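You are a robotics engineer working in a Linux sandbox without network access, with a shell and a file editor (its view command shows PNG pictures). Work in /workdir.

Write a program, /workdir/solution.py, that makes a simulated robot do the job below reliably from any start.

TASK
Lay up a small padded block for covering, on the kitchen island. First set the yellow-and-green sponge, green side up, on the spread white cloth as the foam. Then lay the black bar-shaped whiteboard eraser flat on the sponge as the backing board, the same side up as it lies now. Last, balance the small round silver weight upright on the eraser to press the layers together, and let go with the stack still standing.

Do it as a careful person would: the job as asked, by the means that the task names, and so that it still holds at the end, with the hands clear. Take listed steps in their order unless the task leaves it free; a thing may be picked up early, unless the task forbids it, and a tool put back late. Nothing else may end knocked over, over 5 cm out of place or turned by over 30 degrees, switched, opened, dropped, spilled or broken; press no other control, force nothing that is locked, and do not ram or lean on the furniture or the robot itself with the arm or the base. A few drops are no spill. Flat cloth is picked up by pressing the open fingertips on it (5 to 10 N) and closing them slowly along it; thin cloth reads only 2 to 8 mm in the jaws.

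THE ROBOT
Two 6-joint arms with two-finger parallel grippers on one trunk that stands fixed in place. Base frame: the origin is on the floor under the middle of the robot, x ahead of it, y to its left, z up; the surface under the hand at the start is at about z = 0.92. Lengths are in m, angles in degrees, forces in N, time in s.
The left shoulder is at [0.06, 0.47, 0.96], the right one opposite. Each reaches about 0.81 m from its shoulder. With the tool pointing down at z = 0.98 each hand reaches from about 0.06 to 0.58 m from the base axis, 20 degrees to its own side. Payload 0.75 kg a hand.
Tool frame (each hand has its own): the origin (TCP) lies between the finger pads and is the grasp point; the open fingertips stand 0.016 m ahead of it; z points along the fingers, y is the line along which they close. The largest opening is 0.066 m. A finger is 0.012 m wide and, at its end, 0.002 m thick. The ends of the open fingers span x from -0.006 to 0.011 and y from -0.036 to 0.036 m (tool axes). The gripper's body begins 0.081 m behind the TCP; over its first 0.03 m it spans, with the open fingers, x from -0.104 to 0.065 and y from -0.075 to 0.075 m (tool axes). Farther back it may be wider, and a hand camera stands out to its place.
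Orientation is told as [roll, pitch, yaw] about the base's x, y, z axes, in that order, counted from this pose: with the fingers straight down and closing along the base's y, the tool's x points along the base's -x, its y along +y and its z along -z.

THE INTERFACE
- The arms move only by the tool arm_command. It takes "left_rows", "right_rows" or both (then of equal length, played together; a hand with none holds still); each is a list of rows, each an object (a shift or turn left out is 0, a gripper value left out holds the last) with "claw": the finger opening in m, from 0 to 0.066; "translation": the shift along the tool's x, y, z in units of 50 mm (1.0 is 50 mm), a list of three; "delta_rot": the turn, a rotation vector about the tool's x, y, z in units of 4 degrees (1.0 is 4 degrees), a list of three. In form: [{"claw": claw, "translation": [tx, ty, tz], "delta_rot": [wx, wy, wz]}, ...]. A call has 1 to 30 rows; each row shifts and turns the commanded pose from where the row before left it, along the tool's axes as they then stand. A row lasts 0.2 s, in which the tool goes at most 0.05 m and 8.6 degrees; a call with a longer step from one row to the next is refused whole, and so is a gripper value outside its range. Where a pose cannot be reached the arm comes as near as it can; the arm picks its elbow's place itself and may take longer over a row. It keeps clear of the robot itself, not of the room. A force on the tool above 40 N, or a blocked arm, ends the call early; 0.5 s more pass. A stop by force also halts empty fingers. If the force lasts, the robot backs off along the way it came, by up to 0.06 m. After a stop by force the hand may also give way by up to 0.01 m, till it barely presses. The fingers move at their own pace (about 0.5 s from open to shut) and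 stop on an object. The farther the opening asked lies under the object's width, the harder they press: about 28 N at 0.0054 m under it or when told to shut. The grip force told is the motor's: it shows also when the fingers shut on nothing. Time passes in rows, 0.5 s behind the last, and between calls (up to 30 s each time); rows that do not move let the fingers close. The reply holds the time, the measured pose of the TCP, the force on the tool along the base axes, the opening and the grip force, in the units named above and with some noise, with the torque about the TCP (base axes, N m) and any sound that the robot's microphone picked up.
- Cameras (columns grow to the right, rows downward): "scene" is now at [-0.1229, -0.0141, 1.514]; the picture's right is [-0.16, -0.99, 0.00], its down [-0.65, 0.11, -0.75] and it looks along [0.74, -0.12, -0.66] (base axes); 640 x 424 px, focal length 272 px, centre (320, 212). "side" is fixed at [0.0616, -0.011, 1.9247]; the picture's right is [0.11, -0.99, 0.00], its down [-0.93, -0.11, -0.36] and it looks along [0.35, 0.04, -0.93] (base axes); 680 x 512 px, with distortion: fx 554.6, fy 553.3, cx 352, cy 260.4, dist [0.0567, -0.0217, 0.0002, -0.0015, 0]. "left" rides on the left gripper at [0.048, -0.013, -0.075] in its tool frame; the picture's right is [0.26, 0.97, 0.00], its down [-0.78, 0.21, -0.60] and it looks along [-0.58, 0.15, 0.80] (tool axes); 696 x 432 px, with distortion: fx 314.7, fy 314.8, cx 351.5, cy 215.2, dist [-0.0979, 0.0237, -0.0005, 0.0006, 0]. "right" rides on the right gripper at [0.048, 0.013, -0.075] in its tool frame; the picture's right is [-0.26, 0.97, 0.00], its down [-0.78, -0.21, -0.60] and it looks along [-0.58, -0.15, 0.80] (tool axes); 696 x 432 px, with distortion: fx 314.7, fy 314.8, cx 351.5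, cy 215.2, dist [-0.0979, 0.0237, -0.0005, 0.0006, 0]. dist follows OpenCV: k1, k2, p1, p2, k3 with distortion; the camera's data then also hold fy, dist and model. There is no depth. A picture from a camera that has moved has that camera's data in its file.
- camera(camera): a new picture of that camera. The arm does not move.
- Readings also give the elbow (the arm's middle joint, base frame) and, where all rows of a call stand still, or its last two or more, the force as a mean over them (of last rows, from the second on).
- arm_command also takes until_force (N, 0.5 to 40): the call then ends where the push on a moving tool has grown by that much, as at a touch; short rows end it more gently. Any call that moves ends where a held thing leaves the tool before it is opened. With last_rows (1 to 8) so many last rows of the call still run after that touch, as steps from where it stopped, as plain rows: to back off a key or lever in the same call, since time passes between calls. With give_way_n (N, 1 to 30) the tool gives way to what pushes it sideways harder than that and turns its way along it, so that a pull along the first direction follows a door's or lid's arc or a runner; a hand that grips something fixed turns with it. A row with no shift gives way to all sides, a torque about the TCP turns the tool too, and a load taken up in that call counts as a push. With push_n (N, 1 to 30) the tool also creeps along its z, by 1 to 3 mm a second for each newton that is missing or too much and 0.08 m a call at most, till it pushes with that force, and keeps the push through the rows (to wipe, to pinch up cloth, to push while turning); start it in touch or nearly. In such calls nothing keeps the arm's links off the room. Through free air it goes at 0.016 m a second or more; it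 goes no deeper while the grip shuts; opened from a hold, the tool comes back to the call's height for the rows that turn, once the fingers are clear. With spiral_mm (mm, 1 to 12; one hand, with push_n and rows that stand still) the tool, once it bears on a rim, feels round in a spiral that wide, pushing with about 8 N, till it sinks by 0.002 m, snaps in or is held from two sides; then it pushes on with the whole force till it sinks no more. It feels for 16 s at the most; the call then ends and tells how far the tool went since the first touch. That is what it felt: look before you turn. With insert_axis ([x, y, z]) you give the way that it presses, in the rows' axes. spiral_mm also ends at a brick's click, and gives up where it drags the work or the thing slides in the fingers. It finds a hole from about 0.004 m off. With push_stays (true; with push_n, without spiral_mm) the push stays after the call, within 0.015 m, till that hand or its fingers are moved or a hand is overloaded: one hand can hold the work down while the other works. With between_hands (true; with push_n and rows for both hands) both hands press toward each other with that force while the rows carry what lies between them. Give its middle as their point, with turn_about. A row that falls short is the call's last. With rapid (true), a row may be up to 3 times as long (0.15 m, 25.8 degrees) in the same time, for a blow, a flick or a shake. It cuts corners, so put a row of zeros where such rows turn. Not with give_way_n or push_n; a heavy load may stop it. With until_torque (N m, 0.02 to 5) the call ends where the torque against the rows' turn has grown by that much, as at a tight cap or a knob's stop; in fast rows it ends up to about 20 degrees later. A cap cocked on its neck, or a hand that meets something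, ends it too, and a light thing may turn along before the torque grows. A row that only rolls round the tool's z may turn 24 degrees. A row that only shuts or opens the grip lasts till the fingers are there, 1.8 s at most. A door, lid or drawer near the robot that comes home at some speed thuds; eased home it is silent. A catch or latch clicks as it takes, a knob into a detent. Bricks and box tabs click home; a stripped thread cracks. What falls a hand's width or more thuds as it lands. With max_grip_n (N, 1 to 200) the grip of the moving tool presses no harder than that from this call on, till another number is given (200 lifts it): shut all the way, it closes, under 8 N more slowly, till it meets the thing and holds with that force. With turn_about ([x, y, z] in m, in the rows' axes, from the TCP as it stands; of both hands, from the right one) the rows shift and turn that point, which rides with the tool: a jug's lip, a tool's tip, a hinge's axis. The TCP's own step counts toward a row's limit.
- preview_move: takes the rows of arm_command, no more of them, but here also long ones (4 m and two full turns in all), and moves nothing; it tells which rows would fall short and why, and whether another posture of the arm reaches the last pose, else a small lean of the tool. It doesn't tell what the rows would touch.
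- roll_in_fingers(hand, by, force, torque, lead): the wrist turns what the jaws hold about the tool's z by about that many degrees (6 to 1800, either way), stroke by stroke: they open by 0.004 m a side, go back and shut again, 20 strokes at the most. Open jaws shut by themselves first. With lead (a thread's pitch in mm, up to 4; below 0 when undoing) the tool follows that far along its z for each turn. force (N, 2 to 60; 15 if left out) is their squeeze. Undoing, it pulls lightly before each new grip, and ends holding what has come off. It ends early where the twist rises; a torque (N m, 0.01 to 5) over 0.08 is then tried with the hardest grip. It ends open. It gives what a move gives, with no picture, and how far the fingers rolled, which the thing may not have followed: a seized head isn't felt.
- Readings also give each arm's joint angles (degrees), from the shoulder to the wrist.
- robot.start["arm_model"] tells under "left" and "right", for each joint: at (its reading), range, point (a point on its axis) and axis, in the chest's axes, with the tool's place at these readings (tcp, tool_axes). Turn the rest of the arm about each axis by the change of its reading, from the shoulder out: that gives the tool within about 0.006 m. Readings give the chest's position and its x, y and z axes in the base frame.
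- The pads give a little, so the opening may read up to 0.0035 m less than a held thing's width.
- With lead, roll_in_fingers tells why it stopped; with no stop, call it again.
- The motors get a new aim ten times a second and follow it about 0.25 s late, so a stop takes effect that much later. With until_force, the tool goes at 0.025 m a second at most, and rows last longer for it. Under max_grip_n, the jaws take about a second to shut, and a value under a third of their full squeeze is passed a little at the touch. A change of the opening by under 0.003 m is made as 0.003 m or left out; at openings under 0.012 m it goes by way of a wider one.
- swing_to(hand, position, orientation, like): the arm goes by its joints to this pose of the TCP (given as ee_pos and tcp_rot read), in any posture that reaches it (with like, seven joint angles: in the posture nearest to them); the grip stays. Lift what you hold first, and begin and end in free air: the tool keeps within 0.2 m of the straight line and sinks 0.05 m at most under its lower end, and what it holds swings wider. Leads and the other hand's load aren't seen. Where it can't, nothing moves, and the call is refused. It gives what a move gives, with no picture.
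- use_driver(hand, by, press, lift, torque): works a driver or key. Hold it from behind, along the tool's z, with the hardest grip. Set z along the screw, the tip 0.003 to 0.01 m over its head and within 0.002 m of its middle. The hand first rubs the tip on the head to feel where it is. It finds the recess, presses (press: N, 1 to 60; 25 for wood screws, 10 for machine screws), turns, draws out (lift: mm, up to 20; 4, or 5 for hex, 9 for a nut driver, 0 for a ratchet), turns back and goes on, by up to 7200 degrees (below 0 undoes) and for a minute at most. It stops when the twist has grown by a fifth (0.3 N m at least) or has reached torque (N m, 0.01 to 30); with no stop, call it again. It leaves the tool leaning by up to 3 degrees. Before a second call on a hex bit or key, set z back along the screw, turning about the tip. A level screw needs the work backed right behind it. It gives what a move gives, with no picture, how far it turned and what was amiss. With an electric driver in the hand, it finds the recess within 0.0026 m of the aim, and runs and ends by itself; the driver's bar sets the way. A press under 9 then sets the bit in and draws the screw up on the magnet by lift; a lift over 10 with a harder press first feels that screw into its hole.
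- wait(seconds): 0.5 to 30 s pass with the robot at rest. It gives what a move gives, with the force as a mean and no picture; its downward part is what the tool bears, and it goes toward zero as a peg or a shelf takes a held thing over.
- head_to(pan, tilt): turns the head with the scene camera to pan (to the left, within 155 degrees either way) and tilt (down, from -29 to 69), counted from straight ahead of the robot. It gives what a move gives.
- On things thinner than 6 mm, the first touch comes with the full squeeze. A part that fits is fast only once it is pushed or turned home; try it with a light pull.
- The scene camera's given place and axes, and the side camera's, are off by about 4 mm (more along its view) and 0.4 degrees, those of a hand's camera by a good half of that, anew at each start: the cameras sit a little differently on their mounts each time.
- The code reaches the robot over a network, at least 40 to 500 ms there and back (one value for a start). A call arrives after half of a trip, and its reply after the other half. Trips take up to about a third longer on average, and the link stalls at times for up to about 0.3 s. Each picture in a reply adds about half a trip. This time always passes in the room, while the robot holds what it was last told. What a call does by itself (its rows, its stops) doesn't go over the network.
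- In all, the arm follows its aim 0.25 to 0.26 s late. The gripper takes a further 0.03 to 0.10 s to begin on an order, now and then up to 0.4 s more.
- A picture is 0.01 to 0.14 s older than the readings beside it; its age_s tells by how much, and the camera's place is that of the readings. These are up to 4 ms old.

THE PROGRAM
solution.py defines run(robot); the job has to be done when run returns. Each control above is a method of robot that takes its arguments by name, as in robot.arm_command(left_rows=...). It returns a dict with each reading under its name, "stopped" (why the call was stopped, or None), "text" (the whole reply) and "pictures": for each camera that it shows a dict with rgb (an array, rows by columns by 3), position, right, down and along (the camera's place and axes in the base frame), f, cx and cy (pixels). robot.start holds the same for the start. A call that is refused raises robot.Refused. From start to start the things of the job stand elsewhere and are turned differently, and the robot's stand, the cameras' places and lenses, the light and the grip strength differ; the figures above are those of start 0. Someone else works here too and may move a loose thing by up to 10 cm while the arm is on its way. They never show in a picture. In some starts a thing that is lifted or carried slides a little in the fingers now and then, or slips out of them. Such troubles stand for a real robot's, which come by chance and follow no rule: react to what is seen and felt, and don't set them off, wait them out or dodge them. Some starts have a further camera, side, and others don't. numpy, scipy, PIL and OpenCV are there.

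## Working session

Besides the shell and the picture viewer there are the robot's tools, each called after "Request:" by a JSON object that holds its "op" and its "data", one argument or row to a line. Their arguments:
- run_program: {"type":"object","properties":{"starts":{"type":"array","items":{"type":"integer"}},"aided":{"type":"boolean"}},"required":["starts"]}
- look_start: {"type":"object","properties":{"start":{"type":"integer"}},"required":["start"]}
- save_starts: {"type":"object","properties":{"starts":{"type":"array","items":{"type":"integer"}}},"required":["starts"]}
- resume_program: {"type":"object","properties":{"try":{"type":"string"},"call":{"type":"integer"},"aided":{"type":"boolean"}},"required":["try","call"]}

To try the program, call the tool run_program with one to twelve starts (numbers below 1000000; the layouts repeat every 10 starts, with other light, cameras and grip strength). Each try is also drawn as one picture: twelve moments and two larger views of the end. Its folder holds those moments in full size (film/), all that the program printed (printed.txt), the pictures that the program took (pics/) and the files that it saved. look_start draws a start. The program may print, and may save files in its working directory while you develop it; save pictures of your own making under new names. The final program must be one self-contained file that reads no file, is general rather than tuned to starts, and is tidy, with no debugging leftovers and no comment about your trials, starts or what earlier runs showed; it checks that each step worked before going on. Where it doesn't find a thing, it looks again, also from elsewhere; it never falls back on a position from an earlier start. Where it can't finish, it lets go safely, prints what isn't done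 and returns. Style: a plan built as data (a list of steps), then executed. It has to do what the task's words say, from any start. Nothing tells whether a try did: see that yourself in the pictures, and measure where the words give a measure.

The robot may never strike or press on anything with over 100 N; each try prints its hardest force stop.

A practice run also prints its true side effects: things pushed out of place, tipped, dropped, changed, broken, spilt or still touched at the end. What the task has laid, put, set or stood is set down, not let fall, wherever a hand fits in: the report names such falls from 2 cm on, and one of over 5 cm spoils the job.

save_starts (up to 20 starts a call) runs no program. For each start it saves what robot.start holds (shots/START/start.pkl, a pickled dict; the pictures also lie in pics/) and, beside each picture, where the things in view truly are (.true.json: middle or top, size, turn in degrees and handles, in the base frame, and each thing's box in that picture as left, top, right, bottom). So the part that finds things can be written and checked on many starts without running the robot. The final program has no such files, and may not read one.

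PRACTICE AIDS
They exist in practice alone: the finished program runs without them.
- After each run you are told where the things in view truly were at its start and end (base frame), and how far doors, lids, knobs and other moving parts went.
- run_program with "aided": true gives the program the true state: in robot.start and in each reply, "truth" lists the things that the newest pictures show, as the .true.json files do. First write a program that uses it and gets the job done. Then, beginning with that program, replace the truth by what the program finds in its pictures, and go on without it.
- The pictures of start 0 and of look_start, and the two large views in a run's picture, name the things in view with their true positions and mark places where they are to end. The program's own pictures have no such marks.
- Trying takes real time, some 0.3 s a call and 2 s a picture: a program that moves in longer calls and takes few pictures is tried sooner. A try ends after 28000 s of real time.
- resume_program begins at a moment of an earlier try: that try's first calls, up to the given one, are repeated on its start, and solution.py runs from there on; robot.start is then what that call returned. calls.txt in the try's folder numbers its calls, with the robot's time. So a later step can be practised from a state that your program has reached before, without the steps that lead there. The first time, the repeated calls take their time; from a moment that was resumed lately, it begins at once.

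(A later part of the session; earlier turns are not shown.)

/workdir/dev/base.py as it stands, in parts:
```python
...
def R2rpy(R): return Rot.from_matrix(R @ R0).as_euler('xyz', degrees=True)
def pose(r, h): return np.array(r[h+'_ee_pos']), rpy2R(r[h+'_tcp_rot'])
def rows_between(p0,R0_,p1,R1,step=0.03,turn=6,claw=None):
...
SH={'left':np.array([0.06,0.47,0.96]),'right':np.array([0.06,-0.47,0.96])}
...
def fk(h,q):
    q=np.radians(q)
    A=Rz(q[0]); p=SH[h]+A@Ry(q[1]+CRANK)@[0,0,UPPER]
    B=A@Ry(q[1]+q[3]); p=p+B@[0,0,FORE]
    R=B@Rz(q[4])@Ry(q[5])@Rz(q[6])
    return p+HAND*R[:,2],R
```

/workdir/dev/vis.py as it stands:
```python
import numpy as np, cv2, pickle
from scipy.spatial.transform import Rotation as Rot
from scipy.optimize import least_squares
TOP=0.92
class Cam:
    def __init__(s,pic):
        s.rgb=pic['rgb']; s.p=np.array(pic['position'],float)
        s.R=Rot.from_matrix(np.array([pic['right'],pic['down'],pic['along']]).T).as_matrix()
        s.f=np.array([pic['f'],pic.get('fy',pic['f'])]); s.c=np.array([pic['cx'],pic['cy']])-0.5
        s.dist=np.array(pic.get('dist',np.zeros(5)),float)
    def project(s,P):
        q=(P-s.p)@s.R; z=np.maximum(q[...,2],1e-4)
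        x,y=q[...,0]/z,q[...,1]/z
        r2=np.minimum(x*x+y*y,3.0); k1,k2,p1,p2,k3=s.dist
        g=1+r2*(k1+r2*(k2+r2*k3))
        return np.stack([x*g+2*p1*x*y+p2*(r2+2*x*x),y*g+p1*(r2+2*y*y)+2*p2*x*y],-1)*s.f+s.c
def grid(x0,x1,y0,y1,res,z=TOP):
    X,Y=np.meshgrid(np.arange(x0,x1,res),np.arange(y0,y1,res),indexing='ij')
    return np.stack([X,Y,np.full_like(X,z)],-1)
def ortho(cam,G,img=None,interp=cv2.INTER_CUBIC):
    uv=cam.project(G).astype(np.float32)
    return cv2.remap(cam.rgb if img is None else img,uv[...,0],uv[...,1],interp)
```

View /workdir/pics/m0.png

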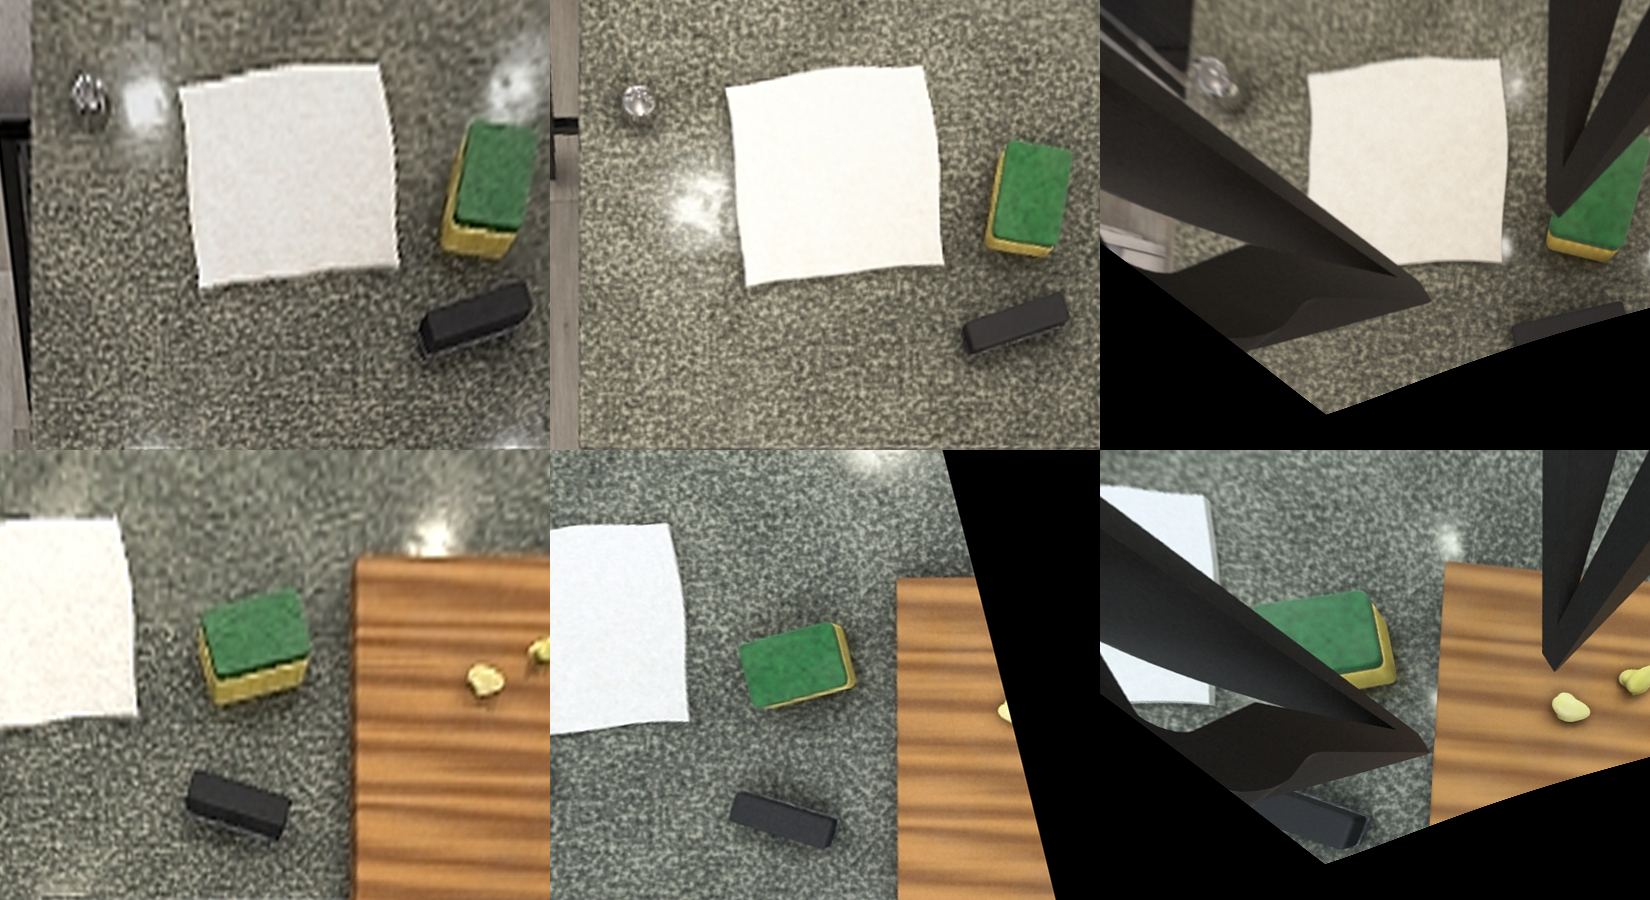

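```bash
cd /workdir; cat >> dev/vis.py <<'E'
import copy
RES=0.0015
AREA=(0.18,0.95,-0.6,0.5)
def blur(a,s): return cv2.GaussianBlur(a,(0,0),s)
def grain(cam,G,hidden=None):
    lum=np.log(cam.rgb.astype(np.float32).mean(2)+8)
    uv=cam.project(G).astype(np.float32)
    h,w=lum.shape
    # pixels per cell
    du=np.linalg.norm(np.gradient(uv,axis=0),axis=-1); dv=np.linalg.norm(np.gradient(uv,axis=1),axis=-1)
    fine=np.minimum(du,dv)
    ok=(uv[...,0]>1)&(uv[...,0]<w-2)&(uv[...,1]>1)&(uv[...,1]<h-2)&(fine>0.15)
    a=cv2.remap(lum,uv[...,0],uv[...,1],cv2.INTER_CUBIC,borderMode=cv2.BORDER_REPLICATE)
    b=cv2.remap(blur(lum,1.3),uv[...,0],uv[...,1],cv2.INTER_LINEAR,borderMode=cv2.BORDER_REPLICATE)
    t=np.clip((fine-1.5)/1.5,0,1).astype(np.float32); a=a*(1-t)+b*t
    d=blur(a,0.7)-blur(a,2.2)
    sd=np.sqrt(blur(d*d,3))
    out=d/(sd+0.012)
    if hidden is not None: ok&=cv2.remap(hidden,uv[...,0],uv[...,1],cv2.INTER_NEAREST)==0
    return (out*ok).astype(np.float32),ok,sd
def matches(cam,G,ref,reach,half=16,stride=12,most=120):
    g,ok,sd=grain(cam,G)
    good=ok&(sd>0.012)
    cover=cv2.blur(good.astype(np.float32),(2*half+1,)*2,borderType=cv2.BORDER_CONSTANT)
    I,J=np.meshgrid(np.arange(half,g.shape[0]-half,stride),np.arange(half,g.shape[1]-half,stride),indexing='ij')
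    I,J=I.ravel(),J.ravel(); k=cover[I,J]>0.75; I,J=I[k],J[k]
    o=np.argsort(np.linalg.norm(G[I,J]-cam.p,axis=1))[:most]
    pad=cv2.copyMakeBorder(ref,reach,reach,reach,reach,cv2.BORDER_CONSTANT)
    out=[]
    for i,j in zip(I[o],J[o]):
        T=g[i-half:i+half+1,j-half:j+half+1]
        c=cv2.matchTemplate(pad[i-half:i+half+1+2*reach,j-half:j+half+1+2*reach],T,cv2.TM_CCORR)/(T*T).sum()
        a,b=np.unravel_index(c.argmax(),c.shape)
        if min(a,b)==0 or max(a,b)==2*reach: continue
        da=0.5*(c[a-1,b]-c[a+1,b])/(c[a-1,b]+c[a+1,b]-2*c[a,b]-1e-9); db=0.5*(c[a,b-1]-c[a,b+1])/(c[a,b-1]+c[a,b+1]-2*c[a,b]-1e-9)
        out.append([*G[i,j],*(G[i,j]+np.array([a+da-reach,b+db-reach,0])*RES),c[a,b]])
    return np.array(out).reshape(-1,7)
def refit(cam,m,prior,tol):
    if len(m)<6: return None,0,0
    H,inl=cv2.findHomography(m[:,:2]*1000,m[:,3:5]*1000,cv2.RANSAC,tol*1000,maxIters=3000)
    if H is None: return None,0,0
    m=m[inl.ravel()>0]
    rays=(m[:,:3]-cam.p)@cam.R
    def res(x):
        R=Rot.from_rotvec(x[3:]).as_matrix()@prior.R; p=prior.p+x[:3]
        d=rays@R.T; P=p+d*((TOP-p[2])/d[:,2:3])
        return np.concatenate([((P-m[:,3:6])[:,:2]/0.0007).ravel(),x[:3]/0.02,x[3:]/0.1])
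    x0=np.concatenate([cam.p-prior.p,Rot.from_matrix(cam.R@prior.R.T).as_rotvec()])
    s=least_squares(res,x0,loss='soft_l1')
    c=copy.copy(cam); c.p=prior.p+s.x[:3]; c.R=Rot.from_rotvec(s.x[3:]).as_matrix()@prior.R
    e=np.linalg.norm(s.fun[:-6].reshape(-1,2),axis=1)*0.7
    return c,int((e<tol*1000).sum()),float(np.median(e))
def register(cam,G,ref):
    c=cam; info=[]
    for reach,tol,half,stride,most in [(30,0.003,12,8,150),(8,0.002,14,10,200),(3,0.0015,14,10,300)]:
        m=matches(c,G,ref,reach,half,stride,most); c2,n,e=refit(c,m,cam,tol); info.append((len(m),n,round(e,2)))
        if c2 is None: return None,info
        c=c2
    return c,info
E
cat > dev/t1.py <<'E'
import sys,time; sys.path.insert(0,'/workdir/dev')
from vis import *; from base import *
np.set_printoptions(precision=1,suppress=True)
G=grid(*AREA,RES)
for s in map(int,sys.argv[1:]):
    log=pickle.load(open(f'/workdir/runs/003_start{s}/log.pkl','rb'))
    sc,sd=Cam(log[0][2]['pictures']['scene']),Cam(log[1][2]['pictures']['side'])
    refs=[grain(sc,G)[0],grain(sd,G)[0]]
    for e in log:
        if e[0] not in('left','right'): continue
        cam=Cam(e[2]['pictures'][e[0]]); p,R=pose(e[1],e[0])
        line=f'{s} {e[0][0]} '
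        for ref in refs:
            t=time.time(); c,info=register(cam,G,ref)
            line+=f' {info[0][1]},{info[-1]}'
            if c is not None:
                dR=c.R@cam.R.T; pt=c.p+dR@(p-cam.p)
                line+=f' {(pt-p)*1000} {np.degrees(Rot.from_matrix(dR).as_rotvec())} |'
        print(line, round(time.time()-t,1))
E
python3 dev/t1.py 0 1 5
```

```text
0 r  126,(250, 209, 0.27) [-4.4 -4.6  4.5] [2.5 0.8 5.5] | 145,(268, 237, 0.17) [-1.6 -0.6  1.5] [2.9 0.3 5.4] | 0.2
0 r  119,(231, 172, 0.43) [-5.  -5.5  4.2] [2.7 0.5 5.7] | 133,(250, 224, 0.24) [-1.3 -1.5  1.5] [2.9 0.4 5.6] | 0.2
0 r  104,(231, 147, 0.52) [-4.8 -5.6  4.2] [2.6 0.7 5.4] | 120,(244, 218, 0.33) [-1.3 -1.4  1.7] [2.9 0.4 5.3] | 0.2
0 r  104,(230, 180, 0.38) [-4.9 -5.6  2.8] [2.9 0.3 5.4] | 127,(241, 201, 0.26) [-1.4 -1.2  1.4] [2.9 0.3 5.2] | 0.2
0 r  104,(268, 242, 0.44) [-4.6 -5.8  3. ] [3.  0.1 5.5] | 119,(265, 252, 0.19) [-1.6 -1.7  1.1] [3.  0.2 5.2] | 0.2
0 r  108,(245, 211, 0.4) [-4.3 -5.4  1.8] [2.6 0.2 5.4] | 113,(254, 231, 0.14) [-1.  -1.5  1. ] [3.  0.3 5.3] | 0.2
0 r  109,(270, 235, 0.43) [-4.9 -7.   5.2] [ 0.6 -0.7  5.4] | 117,(284, 259, 0.12) [-1.  -3.2  2.9] [ 0.8 -1.   5.2] | 0.2
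0 r  38,(253, 204, 0.44) [-4.3 -6.1  3. ] [ 0.9 -0.9  5.6] | 53,(261, 226, 0.17) [-0.9 -3.9  2.2] [ 1.  -1.   5.2] | 0.2
0 r  47,(252, 222, 0.4) [-5.5 -6.5  3.3] [ 0.8 -1.1  4.8] | 61,(253, 242, 0.1) [-1.1 -3.7  2.7] [ 0.8 -1.1  4.8] | 0.2
0 r  40,(199, 138, 0.78) [-2.8 -7.6  5.3] [-0.5 -1.3  4.7] | 78,(246, 221, 0.3) [ 0.  -5.4  3.2] [-0.  -1.8  4.4] | 0.2
0 r  131,(268, 231, 0.24) [-8.4 -2.7  2.1] [2.  1.7 5.7] | 132,(254, 234, 0.14) [-3.3 -0.6  0.3] [2.5 1.5 5.6] | 0.2
0 r  132,(263, 228, 0.23) [-8.4 -2.8  2. ] [2.  1.7 5.7] | 133,(253, 232, 0.13) [-3.3 -0.7  0.2] [2.5 1.5 5.6] | 0.2
0 l  68,(176, 148, 0.21) [-9.8 -7.8  1.7] [-3.8 -0.4  3. ] | 67,(189, 155, 0.15) [-3.7 -7.1  1.7] [-3.5 -0.2  2.9] | 0.2
0 l  88,(211, 170, 0.24) [-9.4 -6.9  0.9] [-4.  -0.4  2.7] | 99,(226, 186, 0.12) [-3.5 -6.4  1.7] [-3.4 -0.1  2.6] | 0.2
0 l  77,(198, 165, 0.28) [-8.6 -7.8  1.3] [-3.8 -0.2  3.1] | 87,(207, 180, 0.2) [-3.4 -6.7  1.2] [-3.6 -0.2  3.1] | 0.2
0 l  64,(234, 192, 0.35) [-7.  -9.9  2. ] [-3.7 -0.1  3.1] | 73,(242, 206, 0.28) [-1.5 -9.   2.3] [-3.3 -0.   3.1] | 0.2
0 l  75,(211, 157, 0.39) [ -8.4 -12.5   3.2] [-3.6 -0.1  3.2] | 86,(212, 181, 0.2) [ -3.3 -11.    1.5] [-3.7  0.2  3.1] | 0.2
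0 l  42,(142, 65, 0.74) [-13.8 -16.8  12. ] [0.8 0.2 3.7] | 63,(117, 68, 0.45) [ -7.8 -11.7   5.1] [-1.  -0.5  3.3] | 0.2
0 l  77,(209, 164, 0.42) [-7.9 -5.6  2.5] [-4.7 -0.1  2.7] | 99,(226, 193, 0.1) [-3.  -3.9  3.9] [-4.3  0.2  2.6] | 0.2
0 l  88,(240, 191, 0.29) [ -8.5 -11.3   7.9] [-3.8  0.3  2.6] | 101,(219, 199, 0.14) [-3.2 -9.   5.7] [-4.2  0.6  2.5] | 0.2
0 l  82,(259, 222, 0.34) [-5.9 -7.9  5.9] [-4.7  0.2  3. ] | 100,(273, 250, 0.12) [-0.8 -6.3  5.9] [-4.5  0.3  2.9] | 0.2
0 l  87,(222, 186, 0.24) [-8.2 -9.3  8.1] [-4.2  1.1  2.5] | 115,(254, 216, 0.19) [-3.8 -6.1  7.4] [-4.7  1.   2.5] | 0.2
0 l  123,(260, 224, 0.27) [-10.2  -9.2   2.2] [-3.8  0.7  3.1] | 129,(261, 229, 0.13) [-4.7 -7.5  2. ] [-3.5  0.7  2.9] | 0.2
0 l  122,(254, 218, 0.29) [-10.3  -9.3   2.1] [-3.8  0.6  3.1] | 128,(259, 227, 0.13) [-4.8 -7.6  2. ] [-3.5  0.7  2.9] | 0.2
1 r  40,(197, 114, 0.71) [ 24.3 -19.7 -14.8] [ 2.2  1.7 -0.8] | 50,(164, 116, 0.41) [ -2.7  -8.3 -18.9] [ 2.2  1.4 -0.4] | 0.2
1 r  44,(206, 82, 0.87) [ 25.5 -19.4 -13.8] [ 2.2  1.7 -0.9] | 66,(147, 88, 0.5) [  0.1 -11.7 -18.8] [ 3.9  2.3 -0.1] | 0.2
1 r  23,(127, 85, 0.44) [ 4.1 -7.1  4.1] [ 0.4  1.7 -1. ] | 31,(151, 93, 0.71) [ -1.4  -9.  -18.3] [ 3.   1.8 -0.5] | 0.3
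1 r  14,(86, 14, 1.62) [ 28.1 -20.5 -18.8] [4.6 0.7 0.5] | 30,(143, 68, 0.67) [  1.   -9.2 -21.4] [ 4.2  1.6 -0.9] | 0.3
1 r  25,(160, 109, 0.3) [ 4.9 -5.7  3.2] [ 1.2  1.7 -1. ] | 31,(163, 119, 0.4) [ 3.8  1.8 -1.2] [ 1.8  2.1 -1. ] | 0.2
1 r  47,(182, 85, 0.71) [ 24.4 -13.  -17.2] [ 1.6  1.4 -0.7] | 16,(123, 71, 0.67) [  0.6  -8.6 -19.6] [ 5.3  4.3 -0.6] | 0.3
1 r  96,(268, 239, 0.49) [  5.1 -10.6  -0.1] [ 1.4  1.4 -0.8] | 114,(194, 188, 0.15) [ 4.  -3.5 -0.8] [ 1.6  1.5 -0.5] | 0.2
1 r  59,(232, 191, 0.39) [ 6.  -7.4  0.3] [ 1.6  2.  -0.5] | 90,(225, 211, 0.16) [ 4.1 -0.7 -0.4] [ 1.8  1.8 -0.4] | 0.2
1 r  48,(256, 232, 0.45) [ 6.6 -9.   1.6] [ 1.5  1.5 -0.8] | 80,(264, 248, 0.15) [ 5.5 -1.5  0.3] [ 1.7  1.5 -0.6] | 0.2
1 r  56,(243, 200, 0.48) [ 7.  -8.5  1. ] [ 1.6  2.  -0.7] | 96,(266, 243, 0.13) [ 4.9 -1.5 -0.1] [ 1.8  1.8 -0.5] | 0.2
1 r  109,(240, 205, 0.21) [ 5.3 -8.6  0.7] [ 1.1  1.7 -0.7] | 110,(232, 207, 0.12) [ 4.7 -2.9  0.5] [ 1.3  1.7 -0.4] | 0.2
1 r  108,(245, 205, 0.22) [ 5.  -9.   0.7] [ 0.9  1.8 -0.9] | 111,(230, 207, 0.11) [ 4.4 -3.4  0.6] [ 1.1  1.8 -0.6] | 0.2
1 l  130,(258, 216, 0.41) [11.6 -5.7 -6.1] [ 2.6 -1.8 -3.2] | 134,(262, 217, 0.15) [10.2  0.9 -5.2] [ 2.8 -1.6 -2.9] | 0.2
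1 l  104,(254, 198, 0.47) [10.7 -6.1 -6.2] [ 2.5 -1.8 -2.9] | 119,(262, 216, 0.18) [ 9.3  0.2 -5.6] [ 2.8 -1.6 -2.6] | 0.2
1 l  99,(233, 175, 0.62) [11.3 -6.1 -5.7] [ 2.5 -1.8 -3.3] | 104,(228, 184, 0.23) [ 9.6  0.5 -5.2] [ 2.7 -1.6 -3.1] | 0.2
1 l  101,(232, 187, 0.32) [ 9.6 -9.4 -4.6] [ 2.8 -1.3 -3.4] | 119,(242, 204, 0.2) [ 7.9 -2.4 -6. ] [ 2.3 -1.3 -3.1] | 0.2
1 l  127,(242, 209, 0.3) [ 5.1 -8.3 -5.9] [ 2.7 -0.6 -3.3] | 134,(233, 201, 0.16) [ 3.2 -1.1 -5.1] [ 2.6 -1.2 -3.1] | 0.2
1 l  119,(254, 203, 0.38) [ 8.2 -3.1 -4.5] [ 2.8 -1.3 -3.2] | 128,(240, 212, 0.22) [ 6.4  3.9 -5.3] [ 3.1 -1.4 -3.2] | 0.2
1 l  115,(266, 221, 0.6) [11.  -7.8 -5.4] [ 3.4 -2.4 -2.9] | 118,(242, 212, 0.18) [ 9.4 -0.8 -4.5] [ 3.5 -1.9 -2.7] | 0.2
1 l  79,(240, 208, 0.34) [  5.  -10.   -6.7] [ 3.3 -1.4 -2.7] | 104,(247, 220, 0.19) [ 3.4 -3.2 -6.8] [ 3.4 -1.4 -2.7] | 0.2
1 l  91,(252, 216, 0.23) [  7.7 -11.8  -3.9] [ 3.5 -1.9 -3.3] | 111,(268, 233, 0.15) [ 6.3 -5.4 -5.3] [ 3.2 -1.7 -3.1] | 0.2
1 l  78,(235, 210, 0.46) [  4.3 -12.9  -6. ] [ 4.1 -2.1 -2.9] | 89,(256, 235, 0.16) [ 2.9 -5.2 -7.5] [ 3.7 -1.9 -2.7] | 0.2
1 l  112,(266, 230, 0.21) [11.7 -6.2 -6.3] [ 2.2 -2.3 -3.2] | 95,(251, 214, 0.14) [11.1  0.3 -5.7] [ 2.2 -2.  -3. ] | 0.2
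1 l  111,(267, 224, 0.2) [11.6 -6.2 -6.3] [ 2.2 -2.4 -3.2] | 94,(247, 212, 0.13) [10.9  0.2 -5.7] [ 2.2 -2.  -3. ] | 0.2
5 r  30,(122, 68, 0.64) [ 2.5 12.4  8.1] [-7.9 -0.9  3. ] | 44,(136, 63, 0.77) [ -0.7 -10.  -20.4] [ 2.6 -1.8  2.7] | 0.3
5 r  46,(141, 109, 0.3) [1.1 0.9 0.3] [-2.8 -1.3  2.7] | 64,(144, 97, 0.5) [-1.8 -4.9 -0.6] [-2.1 -2.   2.7] | 0.3
5 r  49,(157, 104, 0.39) [1.1 1.1 1. ] [-3.  -1.4  3.1] | 55,(165, 140, 0.28) [-0.2 -3.5  1.4] [-2.8 -1.6  3.1] | 0.2
5 r  41,(164, 116, 0.26) [0.8 1.8 0.3] [-2.7 -1.3  3. ] | 68,(217, 181, 0.25) [ 0.1 -3.2  1.6] [-2.8 -1.3  3.3] | 0.3
5 r  51,(185, 148, 0.24) [-0.6  2.   1.3] [-3.1 -1.4  3.1] | 61,(174, 148, 0.17) [-1.  -2.3  1.6] [-3.  -1.2  3.4] | 0.3
5 r  37,(189, 104, 0.69) [ 22.   -7.7 -16.5] [-2.3 -1.2  3.4] | 32,(60, 50, 0.31) [-0.7 -6.5 -0.5] [-1.5 -1.4  3.3] | 0.3
5 r  132,(274, 238, 0.34) [-1.3  1.  -0.5] [-3.2 -2.   2.4] | 149,(269, 259, 0.09) [-2.4 -2.5  0.4] [-3.4 -2.1  2.6] | 0.2
5 r  73,(226, 196, 0.28) [-3.3  3.2 -1.1] [-3.6 -2.   2.2] | 96,(253, 235, 0.11) [-4.1 -0.5  0.3] [-3.6 -2.1  2.5] | 0.3
5 r  64,(254, 207, 0.3) [-2.4  3.4 -0.2] [-3.4 -2.1  2.7] | 89,(265, 238, 0.12) [-3.  -0.4  1. ] [-3.6 -2.   3. ] | 0.2
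5 r  71,(223, 175, 0.31) [-4.9  4.1 -1.8] [-3.8 -2.4  2.2] | 95,(254, 217, 0.11) [-5.9  0.8 -0.4] [-3.9 -2.5  2.5] | 0.2
5 r  121,(265, 243, 0.21) [ 2.4  1.1 -0.5] [-2.  -2.2  2.6] | 135,(268, 243, 0.18) [ 0.  -2.7  0.7] [-2.2 -2.1  2.9] | 0.2
5 r  119,(268, 241, 0.2) [ 2.3  1.1 -0.4] [-2.  -2.2  2.6] | 136,(275, 246, 0.18) [ 0.  -2.8  0.8] [-2.2 -2.   2.9] | 0.2
5 l  125,(270, 230, 0.25) [-4.  -3.  -2.9] [-0.9 -0.6  3.2] | 130,(270, 245, 0.1) [-7.6 -5.9 -2.2] [-1.  -0.8  3.3] | 0.2
5 l  115,(253, 209, 0.3) [-4.5 -2.8 -3.3] [-0.9 -0.6  3.1] | 121,(252, 226, 0.11) [-7.6 -5.5 -2.5] [-1.  -0.8  3.3] | 0.2
5 l  96,(246, 186, 0.37) [-4.2 -2.9 -2.6] [-0.9 -0.7  3.1] | 108,(248, 217, 0.14) [-7.1 -5.8 -2. ] [-0.9 -0.8  3.4] | 0.2
5 l  88,(240, 185, 0.23) [-3.2 -3.  -3.1] [-1.1 -0.4  3.1] | 96,(235, 206, 0.15) [-6.1 -5.5 -2. ] [-1.  -0.6  3.4] | 0.2
5 l  91,(261, 226, 0.25) [-2.7 -4.2 -2.4] [-0.7 -0.3  3.1] | 115,(282, 263, 0.23) [-5.1 -6.7 -1.9] [-0.8 -0.3  3.5] | 0.2
5 l  87,(259, 208, 0.29) [-4.9 -4.2 -3.4] [-0.3 -0.7  3.1] | 109,(257, 233, 0.11) [-7.8 -7.4 -1.9] [-0.5 -0.8  3.4] | 0.2
5 l  100,(261, 223, 0.45) [-4.8 -2.3 -1.9] [-2.   0.   2.8] | 94,(270, 255, 0.09) [-6.9 -5.4 -1.4] [-2.  -0.1  3.2] | 0.2
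5 l  65,(252, 229, 0.28) [-3.3 -4.2 -1. ] [-1.7  0.5  2.7] | 53,(266, 224, 0.2) [-4.7 -6.3  0.1] [-1.8  0.5  3.1] | 0.2
5 l  55,(242, 207, 0.35) [-3.  -3.3 -1.4] [-2.   0.4  2.7] | 69,(274, 237, 0.11) [-4.6 -5.5 -0.3] [-2.   0.4  3. ] | 0.2
5 l  65,(245, 192, 0.3) [-3.9 -3.3 -0.1] [-2.3  1.1  2.4] | 86,(258, 227, 0.17) [-5.1 -5.7  0.9] [-2.3  1.   2.7] | 0.2
5 l  140,(258, 222, 0.24) [-4.3 -3.1 -3.1] [-1.1 -0.5  3.1] | 141,(263, 230, 0.19) [-7.4 -6.5 -2.5] [-1.2 -0.6  3.4] | 0.2
5 l  139,(254, 217, 0.22) [-4.5 -3.1 -3.1] [-1.  -0.5  3.1] | 141,(256, 220, 0.17) [-7.7 -6.5 -2.5] [-1.1 -0.6  3.4] | 0.2
```

```bash
cd /workdir; cat dev/base.py > solution.py; cat >> solution.py <<'E'
def run(robot):
    log=[]
    rng=np.random.default_rng(int(robot.start['pictures']['scene']['f']*10))
    park={'left':[0.25,0.62,1.15],'right':[0.25,-0.62,1.15]}
    for h in park: robot.swing_to(hand=h,position=park[h],orientation=[0,0,0])
    for h,sg in [('right',1),('left',-1)]:
        for q0 in [[35,5,0,85,0,90,0],[35,25,0,55,0,95,30],[35,38,0,40,0,70,150],[35,48,0,24,10,62,10]]:
            q0=np.array(q0,float)*[sg,1,1,1,sg,1,sg]
            p,R=fk(h,q0)
            if p[2]<1.06: q0[1]-=np.degrees((1.06-p[2])/np.linalg.norm((p-SH[h])[:2])); p,R=fk(h,q0)
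            try: r=robot.swing_to(hand=h,position=p.tolist(),orientation=R2rpy(R).tolist())
            except robot.Refused as e: print(e); continue
            q=q0.copy(); log.append((h,'swing',q.copy(),r))
            print(h,q0,p,r[h+'_joint angles'])
            for k in range(16):
                q1=q0+rng.uniform(-1,1,7)*[2,3,0,3,3,3,3] if k%4==0 else q+rng.uniform(-1,1,7)*[.5,1,0,.7,.8,.8,.8]
                rows=[];n=3
                for i in range(n):
                    a,b=fk(h,q+(q1-q)*i/n),fk(h,q+(q1-q)*(i+1)/n)
                    rows+=rows_between(*a,*b,step=0.045,turn=8)
                r=robot.arm_command(**{h+'_rows':rows+[{}]}); q=q1
                log.append((h,'rows',q.copy(),r))
                if r['stopped']: print(r['stopped'])
                if k%8==7:
                    r=robot.wait(seconds=3); log.append((h,'wait',q.copy(),r))
        # stretch
        for q4 in [20,17,14,12]:
            q1=q.copy(); q1[1]+=(q[3]-q4)/2; q1[3]=q4
            rows=rows_between(*fk(h,q),*fk(h,q1),step=0.003,turn=1)
            print(robot.preview_move(**{h+'_rows':rows})['text'][:200])
            r=robot.arm_command(**{h+'_rows':rows+[{}]}); q=q1
            print(np.round(q,1),r[h+'_joint angles'],r['stopped'])
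        robot.swing_to(hand=h,position=park[h],orientation=[0,0,0])
    for e in log: e[3].pop('truth',None)
    pickle.dump(log,open('log.pkl','wb'))
E
```

```text
(no output)
```

Request:
{"op": "run_program", "data": {
  "starts": [2,3,14]
}}

```text
start 2: the program ran to its end; ended at 272 s after 172 calls; force stops 0; side effects: none; picture: runs/004_start2/film.png
truly, at the start (base frame, m): sponge middle [0.692, -0.238, 0.936]; dish cloth middle [0.523, -0.082, 0.923], its own corners [[0.41, 0.007, 0.924], [0.431, -0.189, 0.923], [0.629, -0.168, 0.923], [0.607, 0.028, 0.923]], 100% lying open; whiteboard eraser middle [0.41, -0.315, 0.933], turned -113.0 degrees; napkin weight middle [0.685, 0.109, 0.933], turned -160.0 degrees
truly, at the end (base frame, m): sponge middle [0.692, -0.238, 0.936]; dish cloth middle [0.523, -0.082, 0.923], its own corners [[0.41, 0.007, 0.924], [0.431, -0.189, 0.923], [0.629, -0.168, 0.923], [0.607, 0.028, 0.923]], 100% lying open; whiteboard eraser middle [0.41, -0.315, 0.933], turned -113.0 degrees; napkin weight middle [0.685, 0.109, 0.933], turned -160.0 degrees; butcher block board middle [0.607, -0.645, 0.932], turned -90.0 degrees; squeezed lime wedge middle [0.647, -0.64, 0.952], turned 10.0 degrees; squeezed lime wedge middle [0.647, -0.52, 0.952], turned -90.0 degrees
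right [35.          4.04822328  0.         85.          0.         90.
  0.        ] [ 0.37479959 -0.24957495  1.05998679] [34.8, 4.3, 0.0, 85.7, 0.1, 90.0, 0.1]
right [35.         24.92546694  0.         55.          0.         95.
 30.        ] [ 0.46456581 -0.18671997  1.05999992] [34.9, 25.1, 0.0, 56.2, -0.2, 94.7, 29.6]
right [ 35.          37.29219809   0.          40.           0.
  70.         150.        ] [ 0.57622069 -0.10853838  1.05999277] [34.9, 38.0, 0.0, 40.3, -0.1, 70.7, 149.6]
right [35. 48.  0. 24. 10. 62. 10.] [ 0.60878311 -0.04830355  1.07245408] [35.2, 48.9, 0.0, 24.3, 9.7, 62.2, 10.3]
every row is in reach
[36.1 53.1  0.  20.  11.  59.8  7.9] [36.0, 53.9, 0.0, 20.5, 10.8, 59.8, 7.9] None
every row is in reach
[36.1 54.6  0.  17.  11.  59.8  7.9] [36.0, 56.6, 0.0, 15.0, 10.8, 61.2, 8.2] None
every row is in reach
[36.1 56.1  0.  14.  11.  59.8  7.9] [36.0, 58.0, 0.0, 12.0, 10.6, 61.4, 8.5] None
every row is in reach
[36.1 57.1  0.  12.  11.  59.8  7.9] [36.1, 58.5, 0.0, 11.1, 10.8, 60.4, 8.1] None
left [-35.           4.04822328   0.          85.          -0.
  90.          -0.        ] [0.37479959 0.24957495 1.05998679] [34.7, 4.4, 0.0, 85.7, 0.0, 90.5, -0.4]
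left [-35.          24.92546694   0.          55.          -0.
  95.         -30.        ] [0.46456581 0.18671997 1.05999992] [35.2, 25.2, 0.0, 56.1, 0.1, 94.7, 29.5]
left [ -35.           37.29219809    0.           40.           -0.
   70.         -150.        ] [0.57622069 0.10853838 1.05999277] [35.0, 37.9, 0.0, 40.6, 0.0, 70.5, 149.4]
left [-35.  48.   0.  24. -10.  62. -10.] [0.60878311 0.04830355 1.07245408] [35.2, 48.8, 0.0, 24.4, 9.7, 62.1, 10.4]
every row is in reach
[-37.5  52.2   0.   20.   -9.4  59.7 -12.8] [37.4, 53.0, 0.0, 20.3, 9.3, 60.1, 12.7] None
every row is in reach
[-37.5  53.7   0.   17.   -9.4  59.7 -12.8] [37.4, 56.7, 0.0, 13.2, 9.3, 62.3, 13.3] None
every row is in reach
[-37.5  55.2   0.   14.   -9.4  59.7 -12.8] [37.4, 59.7, 0.0, 11.0, 9.4, 61.5, 13.0] None
every row is in reach
[-37.5  56.2   0.   12.   -9.4  59.7 -12.8] [37.4, 59.9, 0.0, 11.0, 9.4, 60.5, 13.1] None

start 3: the program crashed; ended at 263 s after 172 calls; force stops 0; side effects: none; picture: runs/004_start3/film.png
truly, at the start (base frame, m): sponge middle [0.629, -0.312, 0.936]; dish cloth middle [0.523, -0.082, 0.923], its own corners [[0.41, 0.007, 0.924], [0.431, -0.189, 0.923], [0.629, -0.168, 0.923], [0.607, 0.028, 0.923]], 100% lying open; whiteboard eraser middle [0.503, -0.324, 0.933], turned -147.0 degrees; napkin weight middle [0.526, 0.094, 0.933], turned -55.0 degrees
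truly, at the end (base frame, m): sponge middle [0.629, -0.312, 0.936]; dish cloth middle [0.523, -0.082, 0.923], its own corners [[0.41, 0.007, 0.924], [0.431, -0.189, 0.923], [0.629, -0.168, 0.923], [0.607, 0.028, 0.923]], 100% lying open; whiteboard eraser middle [0.503, -0.324, 0.933], turned -147.0 degrees; napkin weight middle [0.526, 0.094, 0.933], turned -55.0 degrees; butcher block board middle [0.633, -0.645, 0.932], turned -90.0 degrees
671997  1.05999992] [35.0, 25.3, 0.0, 55.8, 0.1, 94.9, 29.5]
right [ 35.          37.29219809   0.          40.           0.
  70.         150.        ] [ 0.57622069 -0.10853838  1.05999277] [35.1, 37.8, 0.0, 40.7, 0.1, 70.4, 149.9]
right [35. 48.  0. 24. 10. 62. 10.] [ 0.60878311 -0.04830355  1.07245408] [35.2, 48.9, 0.0, 24.0, 9.6, 62.8, 10.5]
every row is in reach
[34.4 45.9  0.  20.   9.8 61.3 11.9] [34.3, 48.3, 0.0, 18.4, 9.7, 62.7, 12.4] None
every row is in reach
[34.4 47.4  0.  17.   9.8 61.3 11.9] [34.3, 48.6, 0.0, 16.4, 9.6, 62.4, 12.0] None
every row is in reach
[34.4 48.9  0.  14.   9.8 61.3 11.9] [34.3, 51.5, 0.0, 11.7, 9.4, 62.8, 12.4] None
every row is in reach
[34.4 49.9  0.  12.   9.8 61.3 11.9] [34.3, 52.9, 0.0, 11.3, 9.6, 62.1, 12.0] None
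left [-35.           4.04822328   0.          85.          -0.
  90.          -0.        ] [0.37479959 0.24957495 1.05998679] [34.8, 4.5, 0.0, 85.5, 0.0, 90.6, 0.0]
left [-35.          24.92546694   0.          55.          -0.
  95.         -30.        ] [0.46456581 0.18671997 1.05999992] [35.2, 25.3, 0.0, 55.8, -0.2, 95.0, 29.7]
left [ -35.           37.29219809    0.           40.           -0.
   70.         -150.        ] [0.57622069 0.10853838 1.05999277] [34.9, 37.8, 0.0, 40.7, -0.2, 70.4, 150.0]
left [-35.  48.   0.  24. -10.  62. -10.] [0.60878311 0.04830355 1.07245408] [35.2, 48.7, 0.0, 24.5, 9.6, 62.6, 10.4]
every row is in reach
[-36.8  50.2   0.   20.  -10.9  60.2  -7.8] [36.8, 52.7, 0.0, 17.8, 10.5, 61.7, 8.2] None
every row is in reach
[-36.8  51.7   0.   17.  -10.9  60.2  -7.8] [36.8, 54.2, 0.0, 14.1, 10.5, 62.2, 8.0] None
every row is in reach
[-36.8  53.2   0.   14.  -10.9  60.2  -7.8] [36.8, 55.0, 0.0, 12.6, 10.6, 61.4, 8.0] None
every row is in reach
[-36.8  54.2   0.   12.  -10.9  60.2  -7.8] [36.8, 55.2, 0.0, 12.1, 10.5, 61.0, 8.0] None
Traceback (most recent call last):
  File "solution.py", line 68, in run
    robot.swing_to(hand=h,position=park[h],orientation=[0,0,0])
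    ~~~~~~~~~~~~~~^^^^^^^^^^^^^^^^^^^^^^^^^^^^^^^^^^^^^^^^^^^^^
Refused: it found no way there; nothing moved

start 14: the program ran to its end; ended at 275 s after 172 calls; force stops 0; side effects: none; picture: runs/004_start14/film.png
truly, at the start (base frame, m): sponge middle [0.645, -0.267, 0.936]; dish cloth middle [0.523, -0.082, 0.923], its own corners [[0.41, 0.007, 0.924], [0.431, -0.189, 0.923], [0.629, -0.168, 0.923], [0.607, 0.028, 0.923]], 100% lying open; whiteboard eraser middle [0.514, -0.249, 0.933], turned 118.0 degrees; napkin weight middle [0.669, 0.148, 0.933], turned 73.0 degrees
truly, at the end (base frame, m): sponge middle [0.645, -0.267, 0.936]; dish cloth middle [0.523, -0.082, 0.923], its own corners [[0.41, 0.007, 0.924], [0.431, -0.189, 0.923], [0.629, -0.168, 0.923], [0.607, 0.028, 0.923]], 100% lying open; whiteboard eraser middle [0.514, -0.249, 0.933], turned 118.0 degrees; napkin weight middle [0.669, 0.148, 0.933], turned 73.0 degrees; butcher block board middle [0.593, -0.645, 0.932], turned -90.0 degrees; squeezed lime wedge middle [0.633, -0.64, 0.952], turned 10.0 degrees; squeezed lime wedge middle [0.633, -0.52, 0.952], turned -90.0 degrees
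right [35.          4.04822328  0.         85.          0.         90.
  0.        ] [ 0.37479959 -0.24957495  1.05998679] [34.6, 4.1, 0.0, 85.8, 0.0, 90.1, -0.3]
right [35.         24.92546694  0.         55.          0.         95.
 30.        ] [ 0.46456581 -0.18671997  1.05999992] [34.9, 24.9, 0.0, 56.2, 0.1, 94.5, 29.5]
right [ 35.          37.29219809   0.          40.           0.
  70.         150.        ] [ 0.57622069 -0.10853838  1.05999277] [35.2, 37.7, 0.0, 40.7, 0.0, 70.4, 149.6]
right [35. 48.  0. 24. 10. 62. 10.] [ 0.60878311 -0.04830355  1.07245408] [34.9, 48.7, 0.0, 24.3, 10.0, 62.5, 10.2]
every row is in reach
[32.9 47.7  0.  20.   8.4 63.6  9.4] [33.1, 47.9, 0.0, 21.5, 8.2, 63.2, 9.5] None
every row is in reach
[32.9 49.2  0.  17.   8.4 63.6  9.4] [33.0, 50.6, 0.0, 16.0, 8.3, 64.7, 9.5] None
every row is in reach
[32.9 50.7  0.  14.   8.4 63.6  9.4] [33.0, 51.9, 0.0, 13.0, 8.2, 64.6, 9.6] None
every row is in reach
[32.9 51.7  0.  12.   8.4 63.6  9.4] [33.0, 53.1, 0.0, 11.8, 8.2, 64.0, 9.6] None
left [-35.           4.04822328   0.          85.          -0.
  90.          -0.        ] [0.37479959 0.24957495 1.05998679] [34.7, 4.5, 0.0, 85.6, 0.1, 90.5, -0.4]
left [-35.          24.92546694   0.          55.          -0.
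  95.         -30.        ] [0.46456581 0.18671997 1.05999992] [34.9, 25.0, 0.0, 56.2, 0.0, 94.7, 29.6]
left [ -35.           37.29219809    0.           40.           -0.
   70.         -150.        ] [0.57622069 0.10853838 1.05999277] [35.1, 38.1, 0.0, 40.2, 0.0, 70.5, 149.7]
left [-35.  48.   0.  24. -10.  62. -10.] [0.60878311 0.04830355 1.07245408] [35.1, 49.0, 0.0, 24.2, 10.0, 62.2, 10.2]
every row is in reach
[-36.4  49.2   0.   20.   -8.9  60.6  -7.7] [36.5, 49.7, 0.0, 20.9, 8.8, 61.0, 7.8] None
every row is in reach
[-36.4  50.7   0.   17.   -8.9  60.6  -7.7] [36.5, 51.6, 0.0, 17.0, 8.7, 61.3, 7.8] None
every row is in reach
[-36.4  52.2   0.   14.   -8.9  60.6  -7.7] [36.5, 53.5, 0.0, 13.3, 8.7, 61.2, 7.9] None
every row is in reach
[-36.4  53.2   0.   12.   -8.9  60.6  -7.7] [36.5, 53.9, 0.0, 13.5, 8.7, 60.9, 7.9] None
```

```bash
cd /workdir; cat > dev/t2.py <<'E'
import sys; sys.path.insert(0,'/workdir/dev')
from base import *
np.set_printoptions(precision=2,suppress=True,linewidth=200)
log=pickle.load(open('/workdir/runs/004_start2/log.pkl','rb'))
prev=None
for h,k,q,r in log[19:57]:
    m=np.array(r[h+'_joint angles'])*([1,1,1,1,1,1,1] if h=='right' else [-1,1,1,1,-1,1,-1])
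    I=[0,1,3,4,5,6]
    if prev is not None: print(k[:2],'dcmd',(q-pq)[I],'dmeas',(m-prev)[I],'off',(m-q)[I])
    prev=m;pq=q
E
python3 dev/t2.py
```

```text
ro dcmd [ 0.94  1.15  2.16 -2.97  0.91  2.44] dmeas [ 0.8  1.3  1.  -2.5  0.9  2.4] off [-0.24  0.33  0.04  0.27 -0.31 -0.44]
ro dcmd [ 0.26  0.69 -0.43  0.22  0.7   0.62] dmeas [ 0.2  0.8  0.  -0.1  0.9  0.7] off [-0.3   0.44  0.47 -0.05 -0.11 -0.36]
ro dcmd [-0.42  0.28 -0.49  0.29 -0.34  0.69] dmeas [ 0.   0.5 -0.4  0.  -0.1  0.8] off [ 0.13  0.66  0.56 -0.34  0.13 -0.25]
ro dcmd [-0.22  0.1  -0.07  0.59 -0.78 -0.72] dmeas [-0.3  0.1 -0.2  1.  -0.9 -0.6] off [ 0.05  0.66  0.43  0.07  0.01 -0.14]
ro dcmd [-0.67 -4.34 -2.69  1.07 -1.96 -2.7 ] dmeas [-0.6 -2.5 -2.1  0.8 -1.9 -2.5] off [ 0.11  2.49  1.02 -0.19  0.07  0.06]
ro dcmd [ 0.38  0.79  0.11 -0.51  0.35 -0.09] dmeas [ 0.  -0.1 -0.4 -0.1  0.2 -0.2] off [-0.26  1.6   0.51  0.22 -0.08 -0.04]
ro dcmd [-0.18 -0.98  0.48 -0.67  0.23  0.38] dmeas [ 0.1 -0.3  0.3 -0.9  0.1  0.3] off [ 0.02  2.29  0.33 -0.01 -0.21 -0.12]
ro dcmd [ 0.4  -0.74 -0.05 -0.32 -0.61 -0.67] dmeas [ 0.1 -0.8  0.   0.  -0.6 -0.6] off [-0.28  2.23  0.38  0.31 -0.21 -0.05]
wa dcmd [0. 0. 0. 0. 0. 0.] dmeas [ 0.  -0.1  0.1  0.   0.   0. ] off [-0.28  2.13  0.48  0.31 -0.21 -0.05]
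ro dcmd [ 1.3   4.61 -0.61  0.73  0.73  1.74] dmeas [ 1.5  2.7 -0.6  0.3  0.7  1.6] off [-0.08  0.22  0.49 -0.12 -0.24 -0.19]
ro dcmd [-0.1   0.11 -0.61 -0.6  -0.7  -0.63] dmeas [ 0.   0.5 -0.3 -0.2 -0.7 -0.5] off [ 0.02  0.61  0.8   0.27 -0.24 -0.05]
ro dcmd [-0.23 -0.98  0.44 -0.2   0.63  0.47] dmeas [-0.2  0.   0.1 -0.4  0.4  0.2] off [ 0.04  1.6   0.46  0.08 -0.47 -0.33]
ro dcmd [ 0.02  0.02  0.38 -0.39 -0.12  0.17] dmeas [ 0.   0.   0.  -0.2  0.2  0.2] off [ 0.02  1.58  0.08  0.27 -0.14 -0.3 ]
ro dcmd [-2.51 -2.77 -1.15  4.69  1.38 -3.59] dmeas [-2.2 -1.9 -0.4  4.   1.3 -3. ] off [ 0.33  2.45  0.84 -0.42 -0.22  0.3 ]
ro dcmd [ 0.04 -0.07 -0.27 -0.7   0.63 -0.49] dmeas [-0.2 -0.1 -0.1 -0.1  0.5 -0.6] off [ 0.09  2.42  1.01  0.18 -0.35  0.18]
ro dcmd [ 0.39 -0.38 -0.67 -0.7  -0.05 -0.1 ] dmeas [ 0.1 -0.2 -1.1 -0.8  0.4 -0.3] off [-0.19  2.61  0.58  0.07  0.1  -0.02]
ro dcmd [-0.01 -0.05  0.61 -0.46 -0.38 -0.12] dmeas [ 0.  -0.1  0.  -0.3 -0.2 -0.1] off [-0.18  2.55 -0.03  0.23  0.28  0.  ]
wa dcmd [0. 0. 0. 0. 0. 0.] dmeas [ 0.1 -0.1 -0.1  0.   0.   0. ] off [-0.08  2.45 -0.13  0.23  0.28  0.  ]
sw dcmd [  0.62  14.95 -12.13  -0.07 -25.62 122.6 ] dmeas [  0.6  13.2 -11.7  -0.4 -25.2 122.2] off [-0.1   0.71  0.3  -0.1   0.7  -0.4 ]
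ro dcmd [ 0.68 -1.54  2.4  -0.24 -2.37  2.01] dmeas [ 0.7  0.1  1.3 -0.2 -2.4  2.3] off [-0.08  2.35 -0.8  -0.06  0.67 -0.11]
ro dcmd [-0.32 -0.6  -0.22  0.15 -0.51 -0.23] dmeas [-0.2 -0.1  0.7  0.2 -1.1 -0.2] off [ 0.04  2.85  0.12 -0.01  0.08 -0.08]
ro dcmd [-0.09  0.26  0.14  0.17 -0.19 -0.31] dmeas [ 0.  -0.1  0.6  0.  -0.7  0. ] off [ 0.13  2.48  0.58 -0.18 -0.43  0.22]
ro dcmd [ 0.46  0.11 -0.02 -0.79  0.13  0.6 ] dmeas [ 0.1  0.  -0.4 -0.4  0.7  0.1] off [-0.23  2.38  0.19  0.21  0.13 -0.28]
ro dcmd [-2.28  2.44 -0.91  0.51  3.77 -2.92] dmeas [-1.8  0.4  0.   0.   3.2 -2.3] off [ 0.25  0.33  1.1  -0.3  -0.44  0.34]
ro dcmd [ 0.36 -0.93 -0.56 -0.37  0.19 -0.53] dmeas [-0.1  0.1 -1.3  0.1  0.9 -0.8] off [-0.21  1.36  0.36  0.17  0.27  0.07]
ro dcmd [ 0.16 -0.21  0.07  0.32  0.57 -0.17] dmeas [ 0.3  0.   0.1  0.   0.3 -0.1] off [-0.07  1.57  0.39 -0.15  0.    0.14]
ro dcmd [ 0.07 -0.99 -0.16 -0.    0.64 -0.8 ] dmeas [ 0.   0.  -0.1  0.2  0.4 -0.8] off [-0.14  2.56  0.45  0.05 -0.23  0.14]
wa dcmd [0. 0. 0. 0. 0. 0.] dmeas [ 0.1 -0.1  0.1 -0.1  0.   0. ] off [-0.04  2.46  0.55 -0.05 -0.23  0.14]
ro dcmd [ 2.67  3.92  1.85 -0.51 -4.42  1.93] dmeas [ 2.6  2.   0.9 -0.6 -3.7  1.9] off [-0.11  0.54 -0.4  -0.14  0.49  0.1 ]
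ro dcmd [ 0.02  0.74 -0.54  0.24  0.31  0.09] dmeas [ 0.1  0.9  0.4  0.3 -0.1 -0.1] off [-0.03  0.7   0.54 -0.07  0.08 -0.09]
ro dcmd [-0.11  0.13  0.23 -0.03 -0.07  0.56] dmeas [ 0.   0.  -0.1  0.  -0.1  0.4] off [ 0.08  0.56  0.21 -0.04  0.05 -0.26]
ro dcmd [-0.35 -0.29  0.41  0.56  0.64 -0.41] dmeas [-0.2  0.   1.   0.4  0.1 -0.3] off [ 0.23  0.85  0.8  -0.2  -0.49 -0.15]
ro dcmd [ 0.04 -4.51 -0.32 -2.62  2.51  1.95] dmeas [-0.1 -2.8 -0.6 -2.3  2.9  1.9] off [ 0.09  2.57  0.52  0.12 -0.09 -0.19]
ro dcmd [-0.01 -0.05  0.6  -0.72 -0.03  0.27] dmeas [ 0.  -0.2  0.4 -1.   0.   0.4] off [ 0.1   2.42  0.32 -0.16 -0.07 -0.06]
ro dcmd [-0.4   0.77 -0.55 -0.46  0.72  0.35] dmeas [-0.4  0.  -0.3 -0.2  0.5  0.3] off [ 0.11  1.65  0.57  0.1  -0.29 -0.11]
ro dcmd [-0.18  0.2   0.13  0.32 -0.57 -0.5 ] dmeas [ 0.   0.   0.1 -0.1 -0.1  0. ] off [ 0.28  1.45  0.53 -0.32  0.19  0.38]
wa dcmd [0. 0. 0. 0. 0. 0.] dmeas [-0.1  0.  -0.1  0.   0.   0. ] off [ 0.18  1.45  0.43 -0.32  0.19  0.38]
```

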